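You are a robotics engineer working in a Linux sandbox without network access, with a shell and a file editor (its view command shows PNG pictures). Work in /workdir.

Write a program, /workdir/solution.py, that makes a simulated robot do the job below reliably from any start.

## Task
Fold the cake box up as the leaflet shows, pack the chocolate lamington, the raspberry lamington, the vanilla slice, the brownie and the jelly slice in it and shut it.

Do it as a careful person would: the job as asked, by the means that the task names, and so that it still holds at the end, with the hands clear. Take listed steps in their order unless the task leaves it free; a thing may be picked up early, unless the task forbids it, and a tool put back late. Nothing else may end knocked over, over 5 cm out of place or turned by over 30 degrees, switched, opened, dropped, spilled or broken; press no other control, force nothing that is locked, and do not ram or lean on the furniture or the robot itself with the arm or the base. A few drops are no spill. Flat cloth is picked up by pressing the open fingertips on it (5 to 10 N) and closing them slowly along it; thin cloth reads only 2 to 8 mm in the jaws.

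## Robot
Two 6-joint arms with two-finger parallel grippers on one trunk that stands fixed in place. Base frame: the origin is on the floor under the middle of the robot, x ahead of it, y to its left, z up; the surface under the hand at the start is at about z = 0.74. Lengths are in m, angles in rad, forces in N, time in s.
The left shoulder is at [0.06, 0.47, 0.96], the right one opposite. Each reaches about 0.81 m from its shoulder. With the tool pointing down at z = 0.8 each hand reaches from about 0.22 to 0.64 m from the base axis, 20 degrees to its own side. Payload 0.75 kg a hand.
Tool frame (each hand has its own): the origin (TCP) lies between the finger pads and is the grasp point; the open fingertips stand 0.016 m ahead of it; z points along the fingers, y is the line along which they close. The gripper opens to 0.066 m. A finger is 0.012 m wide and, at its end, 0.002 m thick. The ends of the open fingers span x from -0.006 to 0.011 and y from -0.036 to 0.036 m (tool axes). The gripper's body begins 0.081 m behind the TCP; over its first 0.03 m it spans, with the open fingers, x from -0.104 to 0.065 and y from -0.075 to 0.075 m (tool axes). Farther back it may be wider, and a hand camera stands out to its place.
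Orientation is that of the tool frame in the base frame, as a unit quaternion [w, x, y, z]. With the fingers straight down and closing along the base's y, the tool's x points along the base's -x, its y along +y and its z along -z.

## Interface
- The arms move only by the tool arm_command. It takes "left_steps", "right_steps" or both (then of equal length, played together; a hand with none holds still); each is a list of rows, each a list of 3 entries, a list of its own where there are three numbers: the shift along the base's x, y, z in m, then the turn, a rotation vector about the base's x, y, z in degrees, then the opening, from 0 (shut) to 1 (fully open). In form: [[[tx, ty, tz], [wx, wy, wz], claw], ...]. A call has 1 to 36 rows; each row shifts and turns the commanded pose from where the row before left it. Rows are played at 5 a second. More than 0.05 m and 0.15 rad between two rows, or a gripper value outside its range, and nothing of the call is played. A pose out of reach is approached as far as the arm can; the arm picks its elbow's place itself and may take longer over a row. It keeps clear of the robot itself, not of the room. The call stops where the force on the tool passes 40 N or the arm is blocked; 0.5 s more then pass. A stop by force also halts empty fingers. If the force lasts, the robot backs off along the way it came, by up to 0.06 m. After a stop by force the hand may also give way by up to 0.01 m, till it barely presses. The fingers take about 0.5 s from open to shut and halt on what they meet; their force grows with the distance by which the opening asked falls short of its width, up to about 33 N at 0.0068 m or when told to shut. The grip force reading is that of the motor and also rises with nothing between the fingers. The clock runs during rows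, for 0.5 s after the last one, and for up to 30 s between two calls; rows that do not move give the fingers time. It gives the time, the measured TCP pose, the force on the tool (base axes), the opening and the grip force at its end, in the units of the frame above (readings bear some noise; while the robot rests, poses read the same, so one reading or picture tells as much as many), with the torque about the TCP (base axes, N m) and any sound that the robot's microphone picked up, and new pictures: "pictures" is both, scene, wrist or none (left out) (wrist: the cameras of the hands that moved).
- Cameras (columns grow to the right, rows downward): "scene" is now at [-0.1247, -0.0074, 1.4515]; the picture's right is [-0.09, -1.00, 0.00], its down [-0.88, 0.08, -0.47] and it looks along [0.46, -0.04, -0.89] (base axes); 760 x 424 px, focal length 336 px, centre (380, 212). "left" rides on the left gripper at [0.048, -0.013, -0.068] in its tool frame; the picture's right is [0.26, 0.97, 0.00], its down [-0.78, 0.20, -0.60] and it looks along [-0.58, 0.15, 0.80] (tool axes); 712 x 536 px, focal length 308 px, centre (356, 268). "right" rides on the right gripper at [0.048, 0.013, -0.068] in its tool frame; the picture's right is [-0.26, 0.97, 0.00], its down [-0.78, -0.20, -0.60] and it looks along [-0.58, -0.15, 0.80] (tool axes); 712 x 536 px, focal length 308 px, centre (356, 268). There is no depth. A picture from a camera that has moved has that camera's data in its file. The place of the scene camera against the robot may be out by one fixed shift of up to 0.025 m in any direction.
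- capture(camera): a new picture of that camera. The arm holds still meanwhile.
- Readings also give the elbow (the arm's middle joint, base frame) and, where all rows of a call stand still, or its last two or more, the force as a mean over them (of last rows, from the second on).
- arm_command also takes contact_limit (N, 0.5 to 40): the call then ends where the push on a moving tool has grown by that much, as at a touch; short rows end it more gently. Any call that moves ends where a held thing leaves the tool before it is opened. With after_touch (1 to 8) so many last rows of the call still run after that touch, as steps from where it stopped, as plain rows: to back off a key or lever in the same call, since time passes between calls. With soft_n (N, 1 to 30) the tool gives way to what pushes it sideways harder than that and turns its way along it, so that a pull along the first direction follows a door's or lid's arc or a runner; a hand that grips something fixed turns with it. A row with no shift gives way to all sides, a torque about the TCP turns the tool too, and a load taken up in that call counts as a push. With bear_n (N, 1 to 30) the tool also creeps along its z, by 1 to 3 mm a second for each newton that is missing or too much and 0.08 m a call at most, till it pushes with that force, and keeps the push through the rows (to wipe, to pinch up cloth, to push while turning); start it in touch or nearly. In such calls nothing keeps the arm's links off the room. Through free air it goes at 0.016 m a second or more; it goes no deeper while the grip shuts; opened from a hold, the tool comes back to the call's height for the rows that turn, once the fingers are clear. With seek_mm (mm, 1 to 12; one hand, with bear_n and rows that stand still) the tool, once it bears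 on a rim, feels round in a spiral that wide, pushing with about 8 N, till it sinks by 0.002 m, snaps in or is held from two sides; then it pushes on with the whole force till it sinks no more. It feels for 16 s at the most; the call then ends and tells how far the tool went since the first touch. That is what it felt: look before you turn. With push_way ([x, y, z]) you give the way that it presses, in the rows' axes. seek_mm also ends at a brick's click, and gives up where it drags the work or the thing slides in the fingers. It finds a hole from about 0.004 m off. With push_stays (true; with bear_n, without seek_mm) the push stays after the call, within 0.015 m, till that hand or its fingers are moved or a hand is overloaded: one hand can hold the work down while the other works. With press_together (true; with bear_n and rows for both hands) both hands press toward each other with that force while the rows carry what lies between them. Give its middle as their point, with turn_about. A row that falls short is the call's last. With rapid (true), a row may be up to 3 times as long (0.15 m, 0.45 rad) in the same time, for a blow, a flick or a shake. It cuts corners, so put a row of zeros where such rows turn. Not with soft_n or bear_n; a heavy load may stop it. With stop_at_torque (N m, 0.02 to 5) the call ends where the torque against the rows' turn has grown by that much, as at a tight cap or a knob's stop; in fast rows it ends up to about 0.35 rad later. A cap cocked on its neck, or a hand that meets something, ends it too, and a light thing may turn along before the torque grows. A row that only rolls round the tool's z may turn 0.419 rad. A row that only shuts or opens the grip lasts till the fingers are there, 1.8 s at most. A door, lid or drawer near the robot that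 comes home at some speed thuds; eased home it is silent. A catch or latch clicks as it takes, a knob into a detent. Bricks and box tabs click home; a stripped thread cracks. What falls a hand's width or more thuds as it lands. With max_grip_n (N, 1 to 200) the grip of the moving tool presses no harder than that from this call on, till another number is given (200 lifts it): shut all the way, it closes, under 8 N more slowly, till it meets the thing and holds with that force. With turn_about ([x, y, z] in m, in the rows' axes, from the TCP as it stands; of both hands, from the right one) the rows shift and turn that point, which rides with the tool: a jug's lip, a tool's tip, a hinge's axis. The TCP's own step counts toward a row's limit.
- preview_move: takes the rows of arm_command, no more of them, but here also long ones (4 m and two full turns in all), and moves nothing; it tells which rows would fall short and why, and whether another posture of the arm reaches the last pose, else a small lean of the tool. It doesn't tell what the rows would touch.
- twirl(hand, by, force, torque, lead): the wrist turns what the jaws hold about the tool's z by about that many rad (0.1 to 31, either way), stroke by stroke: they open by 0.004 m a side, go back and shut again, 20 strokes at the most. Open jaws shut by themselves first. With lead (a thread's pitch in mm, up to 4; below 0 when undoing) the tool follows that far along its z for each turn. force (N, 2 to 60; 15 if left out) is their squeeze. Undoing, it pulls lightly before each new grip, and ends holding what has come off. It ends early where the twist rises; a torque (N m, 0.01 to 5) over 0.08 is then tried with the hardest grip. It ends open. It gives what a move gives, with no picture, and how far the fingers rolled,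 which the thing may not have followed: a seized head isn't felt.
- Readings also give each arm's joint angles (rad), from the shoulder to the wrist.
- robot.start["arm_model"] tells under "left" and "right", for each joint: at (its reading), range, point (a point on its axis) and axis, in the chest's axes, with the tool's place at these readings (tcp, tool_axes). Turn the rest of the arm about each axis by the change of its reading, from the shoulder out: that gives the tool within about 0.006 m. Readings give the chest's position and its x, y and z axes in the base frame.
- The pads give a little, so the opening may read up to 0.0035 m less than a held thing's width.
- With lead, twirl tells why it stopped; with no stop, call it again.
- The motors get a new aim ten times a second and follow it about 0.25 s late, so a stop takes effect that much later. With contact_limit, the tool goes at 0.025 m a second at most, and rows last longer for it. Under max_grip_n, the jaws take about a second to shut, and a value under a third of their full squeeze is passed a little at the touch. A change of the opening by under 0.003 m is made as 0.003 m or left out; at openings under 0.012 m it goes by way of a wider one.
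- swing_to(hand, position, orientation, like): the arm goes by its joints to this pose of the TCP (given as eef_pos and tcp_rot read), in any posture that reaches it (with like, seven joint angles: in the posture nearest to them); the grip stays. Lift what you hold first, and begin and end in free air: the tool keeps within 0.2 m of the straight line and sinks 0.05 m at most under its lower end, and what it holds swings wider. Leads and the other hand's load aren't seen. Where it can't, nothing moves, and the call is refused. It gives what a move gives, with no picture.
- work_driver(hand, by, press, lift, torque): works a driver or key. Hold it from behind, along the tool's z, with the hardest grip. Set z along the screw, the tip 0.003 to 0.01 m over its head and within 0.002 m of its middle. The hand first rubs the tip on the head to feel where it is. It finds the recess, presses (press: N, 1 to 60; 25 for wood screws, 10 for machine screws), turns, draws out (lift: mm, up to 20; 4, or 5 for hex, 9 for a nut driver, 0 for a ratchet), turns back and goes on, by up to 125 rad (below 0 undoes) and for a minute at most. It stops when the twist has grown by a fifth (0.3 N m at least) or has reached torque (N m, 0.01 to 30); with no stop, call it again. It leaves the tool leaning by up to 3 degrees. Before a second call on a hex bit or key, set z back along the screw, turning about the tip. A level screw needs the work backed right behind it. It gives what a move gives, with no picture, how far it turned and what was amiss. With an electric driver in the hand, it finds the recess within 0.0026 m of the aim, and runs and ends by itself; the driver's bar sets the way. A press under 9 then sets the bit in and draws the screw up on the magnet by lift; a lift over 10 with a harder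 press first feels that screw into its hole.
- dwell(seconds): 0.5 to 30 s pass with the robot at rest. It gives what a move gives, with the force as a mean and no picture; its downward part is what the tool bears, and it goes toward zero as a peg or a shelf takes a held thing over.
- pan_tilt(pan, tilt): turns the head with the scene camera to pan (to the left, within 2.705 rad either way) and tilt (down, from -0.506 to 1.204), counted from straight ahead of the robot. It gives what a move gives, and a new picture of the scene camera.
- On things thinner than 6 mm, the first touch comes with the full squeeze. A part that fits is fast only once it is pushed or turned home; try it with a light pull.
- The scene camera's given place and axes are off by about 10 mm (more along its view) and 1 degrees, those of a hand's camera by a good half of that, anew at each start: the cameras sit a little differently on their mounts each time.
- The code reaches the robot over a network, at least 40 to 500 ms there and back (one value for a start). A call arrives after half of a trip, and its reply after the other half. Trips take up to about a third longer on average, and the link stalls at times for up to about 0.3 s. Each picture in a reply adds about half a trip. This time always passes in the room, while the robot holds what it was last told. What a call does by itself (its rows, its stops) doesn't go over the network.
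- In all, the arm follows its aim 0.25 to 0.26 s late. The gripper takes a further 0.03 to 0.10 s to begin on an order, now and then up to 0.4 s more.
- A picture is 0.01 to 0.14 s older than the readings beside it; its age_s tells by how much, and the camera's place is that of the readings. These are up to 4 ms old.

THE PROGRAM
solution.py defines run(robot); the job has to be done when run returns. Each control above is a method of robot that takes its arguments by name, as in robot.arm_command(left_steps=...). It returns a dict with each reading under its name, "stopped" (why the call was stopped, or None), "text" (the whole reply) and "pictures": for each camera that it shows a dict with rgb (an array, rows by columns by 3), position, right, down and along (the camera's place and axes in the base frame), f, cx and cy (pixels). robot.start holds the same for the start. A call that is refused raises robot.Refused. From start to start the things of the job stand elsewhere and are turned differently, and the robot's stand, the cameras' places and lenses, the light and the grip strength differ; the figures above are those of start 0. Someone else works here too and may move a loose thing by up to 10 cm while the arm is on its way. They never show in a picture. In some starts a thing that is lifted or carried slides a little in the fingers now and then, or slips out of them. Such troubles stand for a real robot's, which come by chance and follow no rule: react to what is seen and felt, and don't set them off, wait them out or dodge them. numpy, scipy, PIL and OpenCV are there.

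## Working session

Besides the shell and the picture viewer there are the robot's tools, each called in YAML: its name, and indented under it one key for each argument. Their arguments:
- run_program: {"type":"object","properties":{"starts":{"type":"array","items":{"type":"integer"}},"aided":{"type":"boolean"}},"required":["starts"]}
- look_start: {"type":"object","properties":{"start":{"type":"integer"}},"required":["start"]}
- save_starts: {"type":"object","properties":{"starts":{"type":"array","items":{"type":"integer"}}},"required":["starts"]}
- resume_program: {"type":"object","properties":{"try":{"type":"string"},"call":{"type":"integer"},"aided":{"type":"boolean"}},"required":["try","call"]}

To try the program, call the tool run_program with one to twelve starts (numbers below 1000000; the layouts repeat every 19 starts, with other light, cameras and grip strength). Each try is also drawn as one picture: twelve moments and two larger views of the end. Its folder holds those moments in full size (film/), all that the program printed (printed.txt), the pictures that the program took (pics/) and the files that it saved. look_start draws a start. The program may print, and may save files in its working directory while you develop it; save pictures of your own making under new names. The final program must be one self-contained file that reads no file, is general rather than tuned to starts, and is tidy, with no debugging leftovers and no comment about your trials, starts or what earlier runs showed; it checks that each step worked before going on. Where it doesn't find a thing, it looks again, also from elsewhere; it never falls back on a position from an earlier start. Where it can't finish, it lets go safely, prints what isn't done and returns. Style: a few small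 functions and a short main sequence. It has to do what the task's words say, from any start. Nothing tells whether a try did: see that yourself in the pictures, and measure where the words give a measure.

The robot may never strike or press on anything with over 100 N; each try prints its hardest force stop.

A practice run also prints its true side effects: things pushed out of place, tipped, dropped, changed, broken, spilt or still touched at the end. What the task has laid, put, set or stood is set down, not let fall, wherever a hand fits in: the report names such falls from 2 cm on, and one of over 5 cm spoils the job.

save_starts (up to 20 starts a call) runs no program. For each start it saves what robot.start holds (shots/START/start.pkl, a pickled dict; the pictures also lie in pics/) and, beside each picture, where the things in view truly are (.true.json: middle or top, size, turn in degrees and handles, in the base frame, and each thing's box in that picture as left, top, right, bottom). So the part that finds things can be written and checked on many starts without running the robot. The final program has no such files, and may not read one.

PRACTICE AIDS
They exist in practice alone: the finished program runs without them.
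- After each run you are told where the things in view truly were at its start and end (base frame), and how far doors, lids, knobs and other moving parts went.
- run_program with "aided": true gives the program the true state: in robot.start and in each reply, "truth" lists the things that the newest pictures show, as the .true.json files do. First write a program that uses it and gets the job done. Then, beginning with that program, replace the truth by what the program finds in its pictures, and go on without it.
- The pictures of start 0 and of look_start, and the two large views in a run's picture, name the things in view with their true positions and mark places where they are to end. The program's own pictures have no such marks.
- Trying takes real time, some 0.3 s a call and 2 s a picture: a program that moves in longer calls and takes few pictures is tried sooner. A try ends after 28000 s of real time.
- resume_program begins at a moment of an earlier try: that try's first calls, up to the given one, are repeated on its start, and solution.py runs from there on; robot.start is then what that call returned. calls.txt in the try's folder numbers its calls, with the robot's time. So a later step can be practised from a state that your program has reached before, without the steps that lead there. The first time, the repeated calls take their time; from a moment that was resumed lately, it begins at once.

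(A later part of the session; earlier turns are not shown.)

View /tmp/e.png

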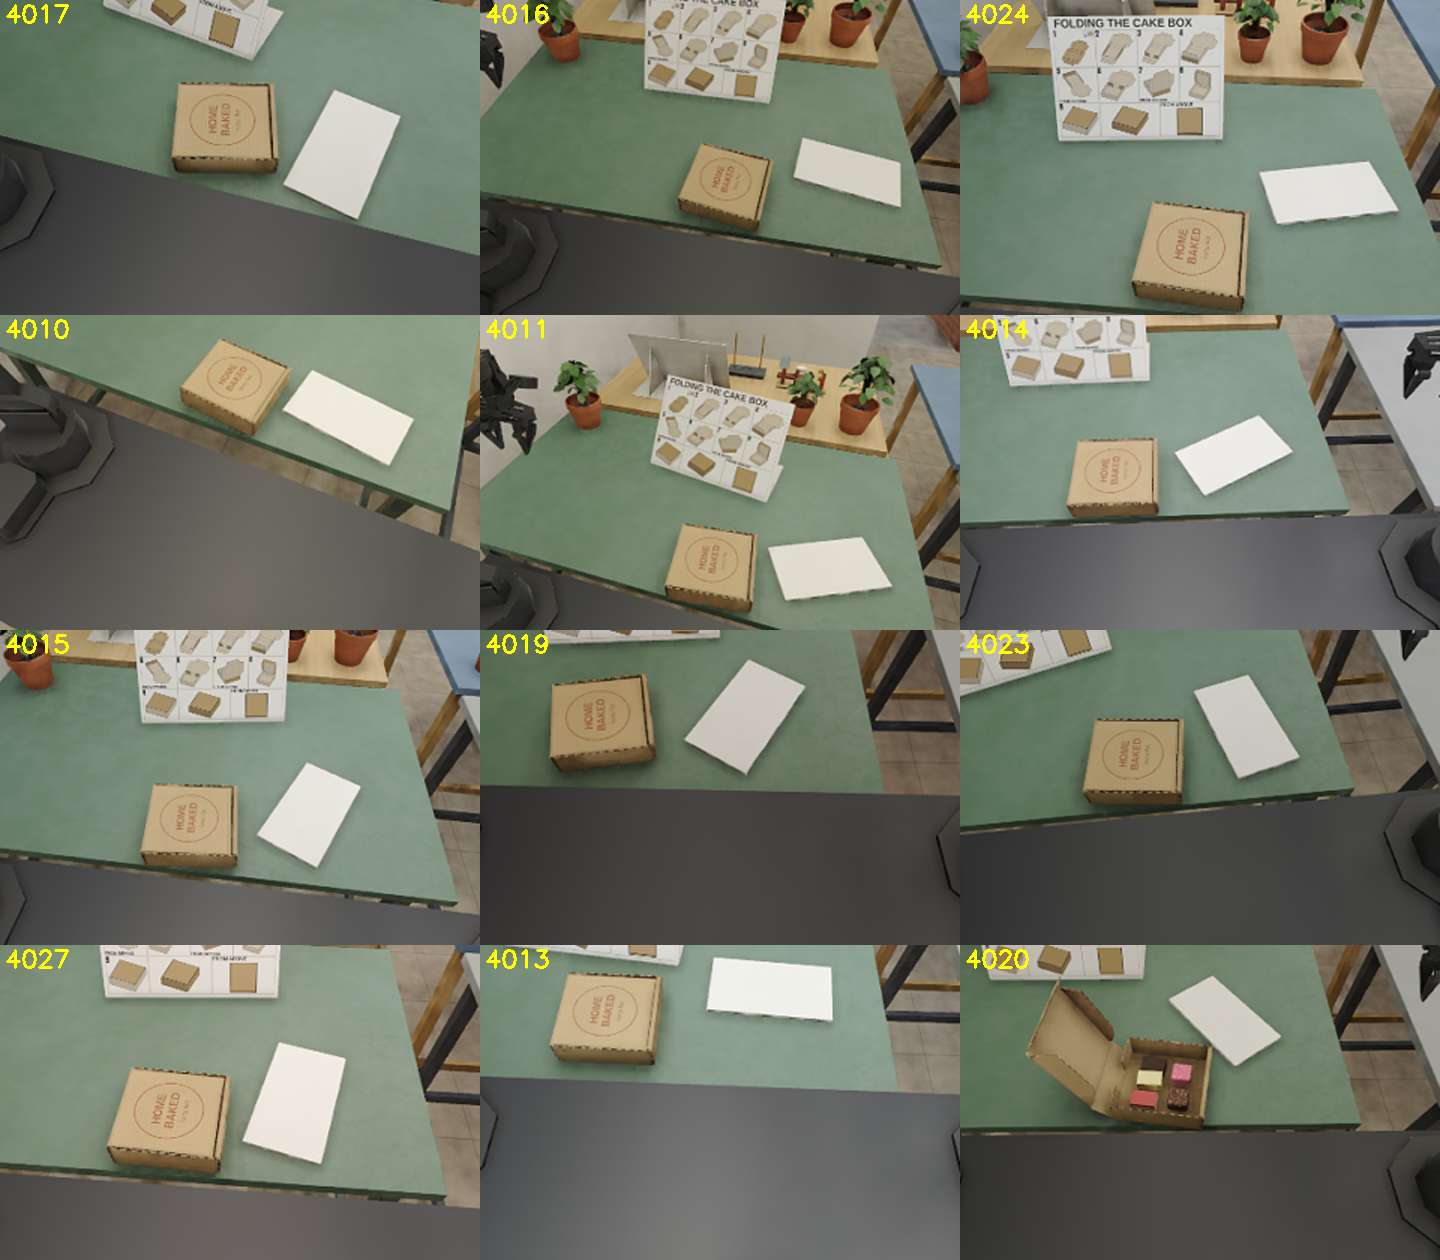

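```bash
cd /workdir && sed -n '/def judge/,/def search/p' c3_rig.py; sed -n '/^def find_board/,/^def [a-z_]*(/p' c3_room.py c7_cake.py; sed -n '/^def inspect/,/^def [a-z_]*(/p' c3_room.py; grep -n "Astray" c*.py
```

```text
    def judge(self, *outcomes, hand='left'):
        """Finds out by looking which of these sets of crease angles has come about. The first is the likeliest."""
        pictures, results = [self.capture('scene'), self.capture(hand)], []
        self.disturbed()
        self.P[ANGLES, ANGLES] += np.diag([0 if name in self.firm else 16 if self.angle(name) > 20 else 1 for name in CREASES])
        x, P = self.x, self.P
        for outcome in outcomes:
            self.x, self.P = x.copy(), P.copy()
            for name, angle in outcome.items():
                self.expect(name, angle, 6)
            for picture in pictures:
                self.fit(picture)
            score = sum(self.support(picture) + 300 * self.agreement(picture) for picture in pictures)
            results.append((score + 6 * (not results), self.x, self.P))
        _, self.x, self.P = max(results, key=lambda result: result[0])
        say('judge', *[f"{r[0]:.0f}:{','.join(f'{r[1][ANGLES][CREASES.index(c)]:.0f}' for c in o)}" for r, o in zip(results, outcomes)])
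        self.note(*pictures)
        if min(map(self.agreement, pictures)) < .7:
            raise Astray

    # moving

    def motors(self, hand, goal, q):
        """The angles near q that the motors must read for the fingertips to be at goal."""
        offset = self.x[OFFSET[hand]]
        return self.arms[hand].inverse(nudge(goal, -self.x[LOCAL[hand]]), q + offset) - offset

    def lead(self, hand, angles):
        """Poses to aim at for these joint angles: each joint trails its aim by its friction."""
        arm, last, poses = self.arms[hand], self.joints(hand), []
        for q in angles:
            reach = norm((arm.forward(q)[0][:3, 3] - arm.shoulder)[:2])
            self.going[hand], last = np.clip(self.going[hand] + (q - last) / .15, -1, 1), q
            poses.append(arm.forward(q + self.going[hand] * [.1, .33 + reach / 1200, .3, .1, .1, .1])[0])
        return poses

    def rows(self, hand, way, mm, degrees):
        """The aim and the opening before and after each row, on a way through (pose as read, opening) waypoints."""
        rows = [(self.aim[hand], self.jaws[hand])]
        for T, jaws in way:
            last, was = rows[-1]
            d = gap(last, nudge(T, self.trim[hand]))
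            n = int(max(norm(d[:3]) / mm, norm(d[3:]) / degrees) - .01) + 1
            rows += [(nudge(last, u * d), was + u * (jaws - was)) for u in np.arange(1, n + 1) / n]
        return rows

    def play(self, ways, mm=10., degrees=4., **options):
        """Moves one or both hands through waypoints as read. Tells whether they got through unhindered."""
        rows = {hand: self.rows(hand, way, mm, degrees) for hand, way in ways.items()}
        count, before = max(map(len, rows.values())), {hand: self.joints(hand) for hand in ways}
        rows = {hand: r + r[-1:] * (count - len(r)) for hand, r in rows.items()}
        for first in range(0, count - 1, 36):
            self.call('arm_command', **{h + '_steps': steps(r[first:first + 37]) for h, r in rows.items()}, **options)
            short = re.search(r'out of reach.*?row (\d+).*?short by ([\d.]+) m and ([\d.]+) rad', self.now['text'])
            hindered = bool(self.now['stopped']) or 'out of reach' in self.now['text']
            if hindered:
                break
        for hand in ways:
            self.aim[hand], self.jaws[hand] = rows[hand][-1]
            if short and not self.now['stopped']:
                asked = rows[hand][first + int(short[1])][0]
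                d, most = gap(asked, self.reading(hand)).reshape(2, 3), (1000 * float(short[2]), np.degrees(float(short[3])))
                self.aim[hand] = nudge(asked, (d.T * np.minimum(1, most / (norm(d, axis=1) + 1e-9))).T.ravel())
            elif hindered:
                self.aim[hand], self.trim[hand] = self.reading(hand), np.zeros(6)
            kept, i = np.exp(-norm(self.joints(hand) - before[hand]) / 60), LOCAL[hand]
            self.x[i] *= kept
            self.P[i, :] *= kept
            self.P[:, i] *= kept
            self.P[i, i] += np.diag((1.02 - kept ** 2) * LOCAL_SPREAD ** 2)
        return not hindered

    def solve(self, hand, poses):
        angles = [self.joints(hand)]
        for goal in poses:
            angles.append(self.motors(hand, goal, angles[-1]))
        return angles[1:]

    def margin(self, hand, poses, floor=-30.):
        """By how much the joints keep inside their ranges and the hand off the robot; below 0 if out of reach."""
        arm = self.arms[hand]
        x, _, z = (hand_balls(poses) - HAND[:, 3:]).T
        q, least = None, (x - ROBOT_FRONT + np.clip(z - 190, 0, 30)).min()
        for goal in poses:
            if least < floor:
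                break
            q = self.motors(hand, goal, arm.posture(goal) if q is None else q)
            missed = norm(gap(arm.forward(q + self.x[OFFSET[hand]])[0], nudge(goal, -self.x[LOCAL[hand]])))
            least = min(least, *(q - arm.range[:, 0]), *(arm.range[:, 1] - q), q[4] - 15, 180 if missed < 1 else -missed)
        return least

    def as_read(self, hand, way):
        poses, jaws, pushes = zip(*[(*waypoint, 0 * Z)[:3] for waypoint in way])
        angles = [q + self.arms[hand].strain(q, push) for q, push in zip(self.solve(hand, poses), pushes)]
        return list(zip(self.lead(hand, angles), jaws))

    def move(self, hand, *way, **options):
        """Moves a hand through waypoints: (pose, opening), or (pose, opening, force to push with).

        Where a push proves too hard, it goes on from there with a lighter one.
        """
        for _ in range(3):
            if self.play({hand: self.as_read(hand, way)}, **options):
                return True
            if all(len(waypoint) < 3 for waypoint in way):
                break
            reached = np.argmin([norm(gap(self.tool(hand), T)) + abs(jaws - self.width(hand)) for T, jaws, *_ in way])
            way = [(T, jaws, *[.65 * f for f in push]) for T, jaws, *push in way[reached:]]
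        return False

    def wait(self, seconds):
        self.call('dwell', seconds=max(.5, seconds))

    def grip(self, hand, jaws, newtons=200):
        self.jaws[hand] = jaws
        self.play({hand: [(nudge(self.aim[hand], -self.trim[hand]), jaws)]}, max_grip_n=newtons)

    def settle(self, hand, goal, jaws, tolerance=1., tries=3):
        """Goes to a pose in free air and corrects what the soft joints fall short of it."""
        if not self.move(hand, (goal, jaws), mm=15):
            return False
        for _ in range(tries):
            error = gap(self.tool(hand), goal)
            say(error, end='', level=2)
            if norm(error[:3]) < tolerance and norm(error[3:]) < tolerance:
                break
            self.trim[hand] = np.clip(self.trim[hand] + error, -15, 15)
            self.move(hand, (goal, jaws))
        say(gap(self.tool(hand), goal), level=2)
        return norm(gap(self.tool(hand), goal)[:3]) < 5

    def press(self, hand, goal, jaws, newtons):
        """Presses the fingertips down at this pose till the motors bear about this force. Gives the push that does it."""
        asked = newtons - 22
        for _ in range(6):
            self.move(hand, (goal, jaws, -asked * Z), mm=5)
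            missing = newtons - self.force(hand)[2]
            if missing < 2.5:
                break
            asked += min(.8 * missing, 12)
        return asked

    def unwind(self, hand):
        """Lifts a hand whose wrist is straight or bent back, and swings it by its joints into the usual posture."""
        arm, q = self.arms[hand], self.joints(hand)
        self.play({hand: [(arm.forward(q - u * np.array([0, 20, 10, 0, 0, 0]))[0], self.jaws[hand]) for u in np.linspace(0, 1, 6)]}, 30, 8)
        goal = arm.drawn_in(shift(*self.reading(hand)[:2, 3], self.ceiling + 100) @ DOWN)
        T, like = goal @ inv(TIPS), np.insert(np.radians(arm.posture(goal)), 2, 0)
        self.call('swing_to', hand=hand, position=list(T[:3, 3] / 1000 + TABLE_Z * Z), like=list(like),
                  orientation=list(np.roll(Rotation.from_matrix(T[:3, :3]).as_quat(), 1)))
        self.aim[hand], self.trim[hand] = goal, np.zeros(6)

    def travel(self, hand, goal, jaws=66., height=None):
        """Goes to a pose by way of a safe height, turning the joints evenly."""
        arm = self.arms[hand]
        for _ in range(3):
            if self.joints(hand)[4] < 12:
                self.unwind(hand)
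            up, over = (arm.drawn_in(shift(z=max(0, (height or self.ceiling) - T[2, 3])) @ T) for T in (self.tool(hand), goal))
            q0, q1 = self.motors(hand, up, self.joints(hand)), self.motors(hand, over, arm.posture(over))
            a, b = (arm.forward(q)[0][:3, 3] for q in (q0, q1))
            angles = [q0]
            for u in np.linspace(0, 1, int(abs(q1 - q0).max() // 7) + 2)[1:]:
                q = q0 + u * (q1 - q0)
                angles.append(arm.inverse(arm.drawn_in(pose(arm.forward(q)[0][:3, :3], a + u * (b - a))), q))
            poses = self.lead(hand, angles + [self.motors(hand, goal, q1)])
            self.trim[hand] *= [.5, .5, 1, .5, .5, .5]
            way = [(T, jaws if i else self.jaws[hand]) for i, T in enumerate(poses)]
            if self.play({hand: way}, 35, 8, **({'max_grip_n': 200} if jaws else {})) or norm(gap(self.tool(hand), goal)) < 25:
                return
        raise Failed(f'the way of the {hand} hand is blocked')

    def park(self, hand):
        rest = shift(340, 600 if hand == 'left' else -450, 260) @ DOWN
        if norm(gap(self.tool(hand), rest)) > 50:
            self.travel(hand, rest, height=max(self.ceiling, 200))
def find_board(rig, picture):
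    """Looks for the board in a scene picture. Tells whether its place is known."""
    board = find(picture, rig.camera(picture), 'board', rig.places['board'] if 'board' in rig.places else shift(450, -100), 330)
    if board is not None:
        rig.places['board'] = board
    return 'board' in rig.places


def packed(rig, name):
def inspect(rig):
    """Looks at the whole box from above."""
    rig.travel('left', shift(*carry(rig.box(), (-30, 0, rig.ceiling + 60))) @ turn(Y, 15) @ DOWN)
    rig.look('left')


def take(rig, grip, jaws=30.):
c1_geo.py:23:class Astray(Exception):
c3_rig.py:291:            raise Astray
c3_rig.py:321:            raise Astray
c3_room.py:46:        raise Astray
c7_cake.py:194:    except Astray:
c9_main.py:34:        except Astray:
```

```bash
cd /workdir && python3 - <<'E'
import cv2,numpy as np
d='runs/086_start4020/pics/'
ims=[]
for n in ('706_scene','718_scene','728_scene','732_scene','719_right','729_right'):
    im=cv2.imread(d+n+'.png'); im=cv2.resize(im,(712,420)); cv2.putText(im,n,(5,22),0,.8,(0,255,255),2); ims.append(im)
cv2.imwrite('/tmp/e.png',np.vstack([np.hstack(ims[i:i+2]) for i in range(0,6,2)]))
E
ls runs/086_start4020/pics/*.png | sort -V | tail -22 | xargs -n1 basename | tr '\n' ' '; grep -n capture runs/086_start4020/calls.txt | tail -16 | tr '\n' ';'; for s in 4017 4016 4024 4010 4011 4014 4015 4019 4023 4027 4013; do wc -c < runs/086_start$s/printed.txt; done | tr '\n' ' '; cmp solution.py old/ctx18/solution_clean1.py && echo same
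```

```text
652_right.png 662_scene.png 663_right.png 675_right.png 679_right.png 682_right.png 691_scene.png 692_right.png 704_right.png 706_scene.png 707_right.png 718_scene.png 719_right.png 728_scene.png 729_right.png 732_scene.png 733_scene.png 734_scene.png 735_scene.png 736_scene.png 737_scene.png 738_scene.png 642:642 1129.5 s capture;646:646 1135.8 s capture;649:649 1138.1 s capture;658:658 1150.7 s capture;659:659 1151.0 s capture;671:671 1164.0 s capture;673:673 1168.9 s capture;674:674 1169.2 s capture;685:685 1186.5 s capture;686:686 1186.7 s capture;695:695 1200.3 s capture;696:696 1200.8 s capture;699:699 1212.6 s capture;701:701 1214.2 s capture;703:703 1216.0 s capture;705:705 1217.6 s capture;0 0 0 0 0 0 0 0 0 0 0 same
```

View /tmp/e.png

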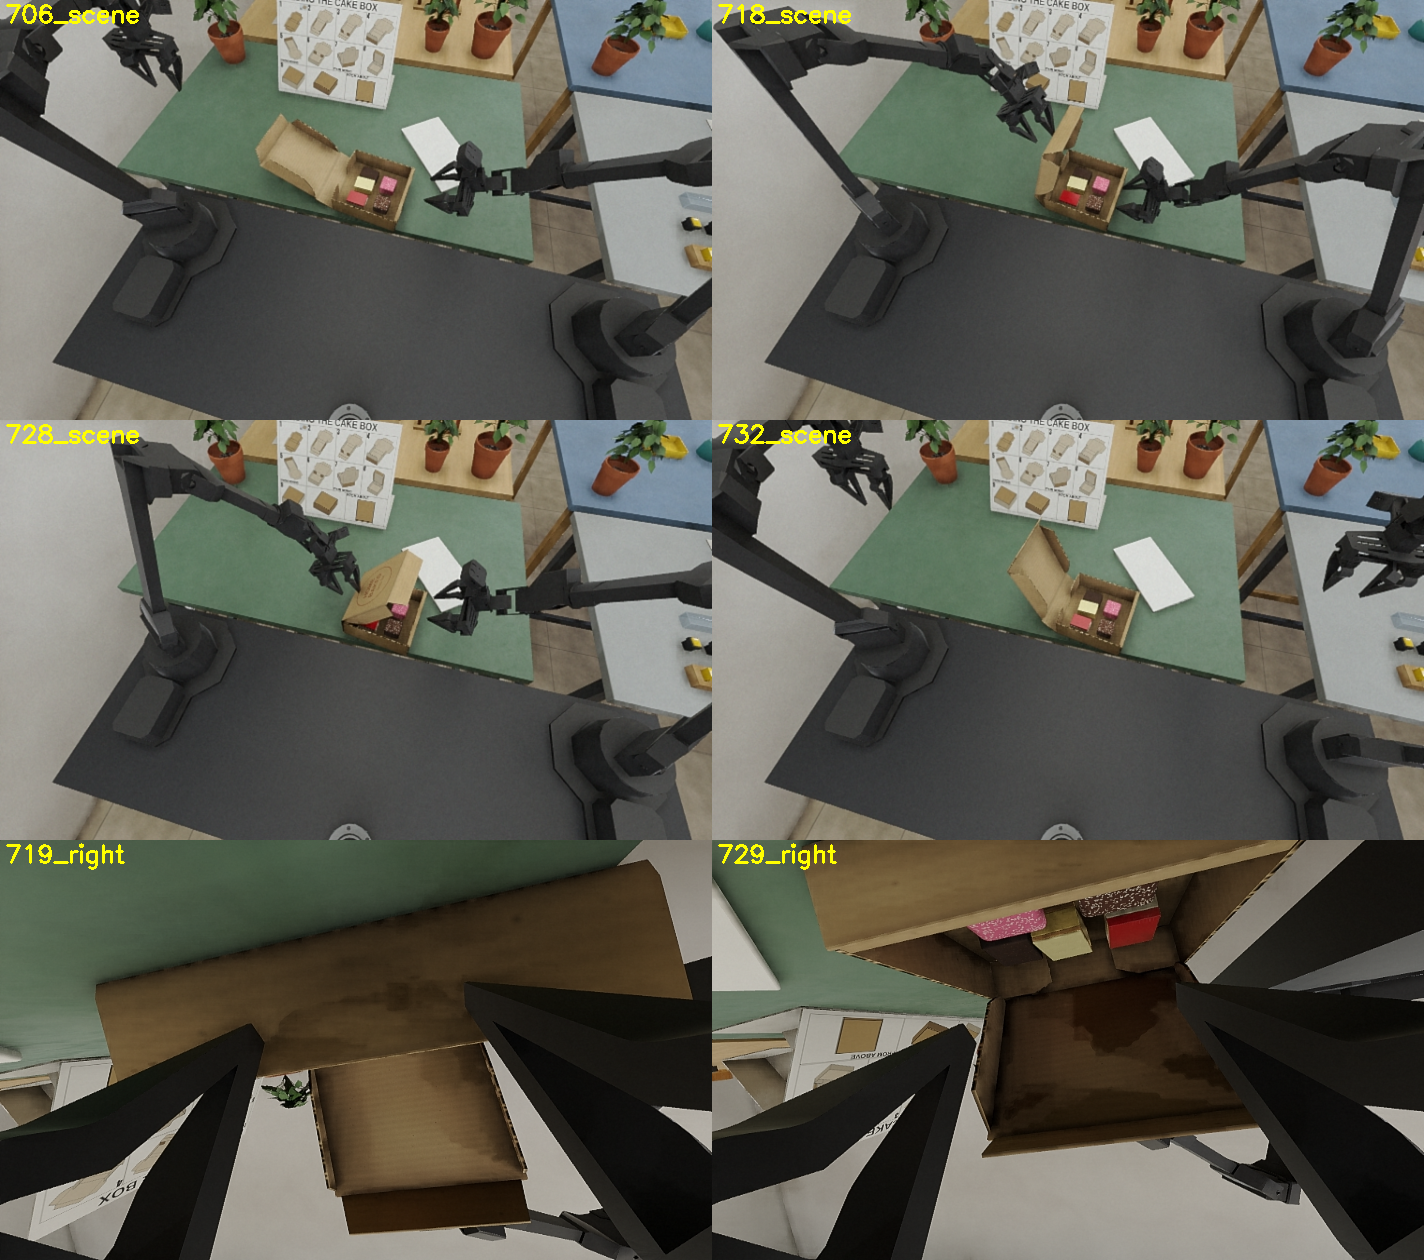

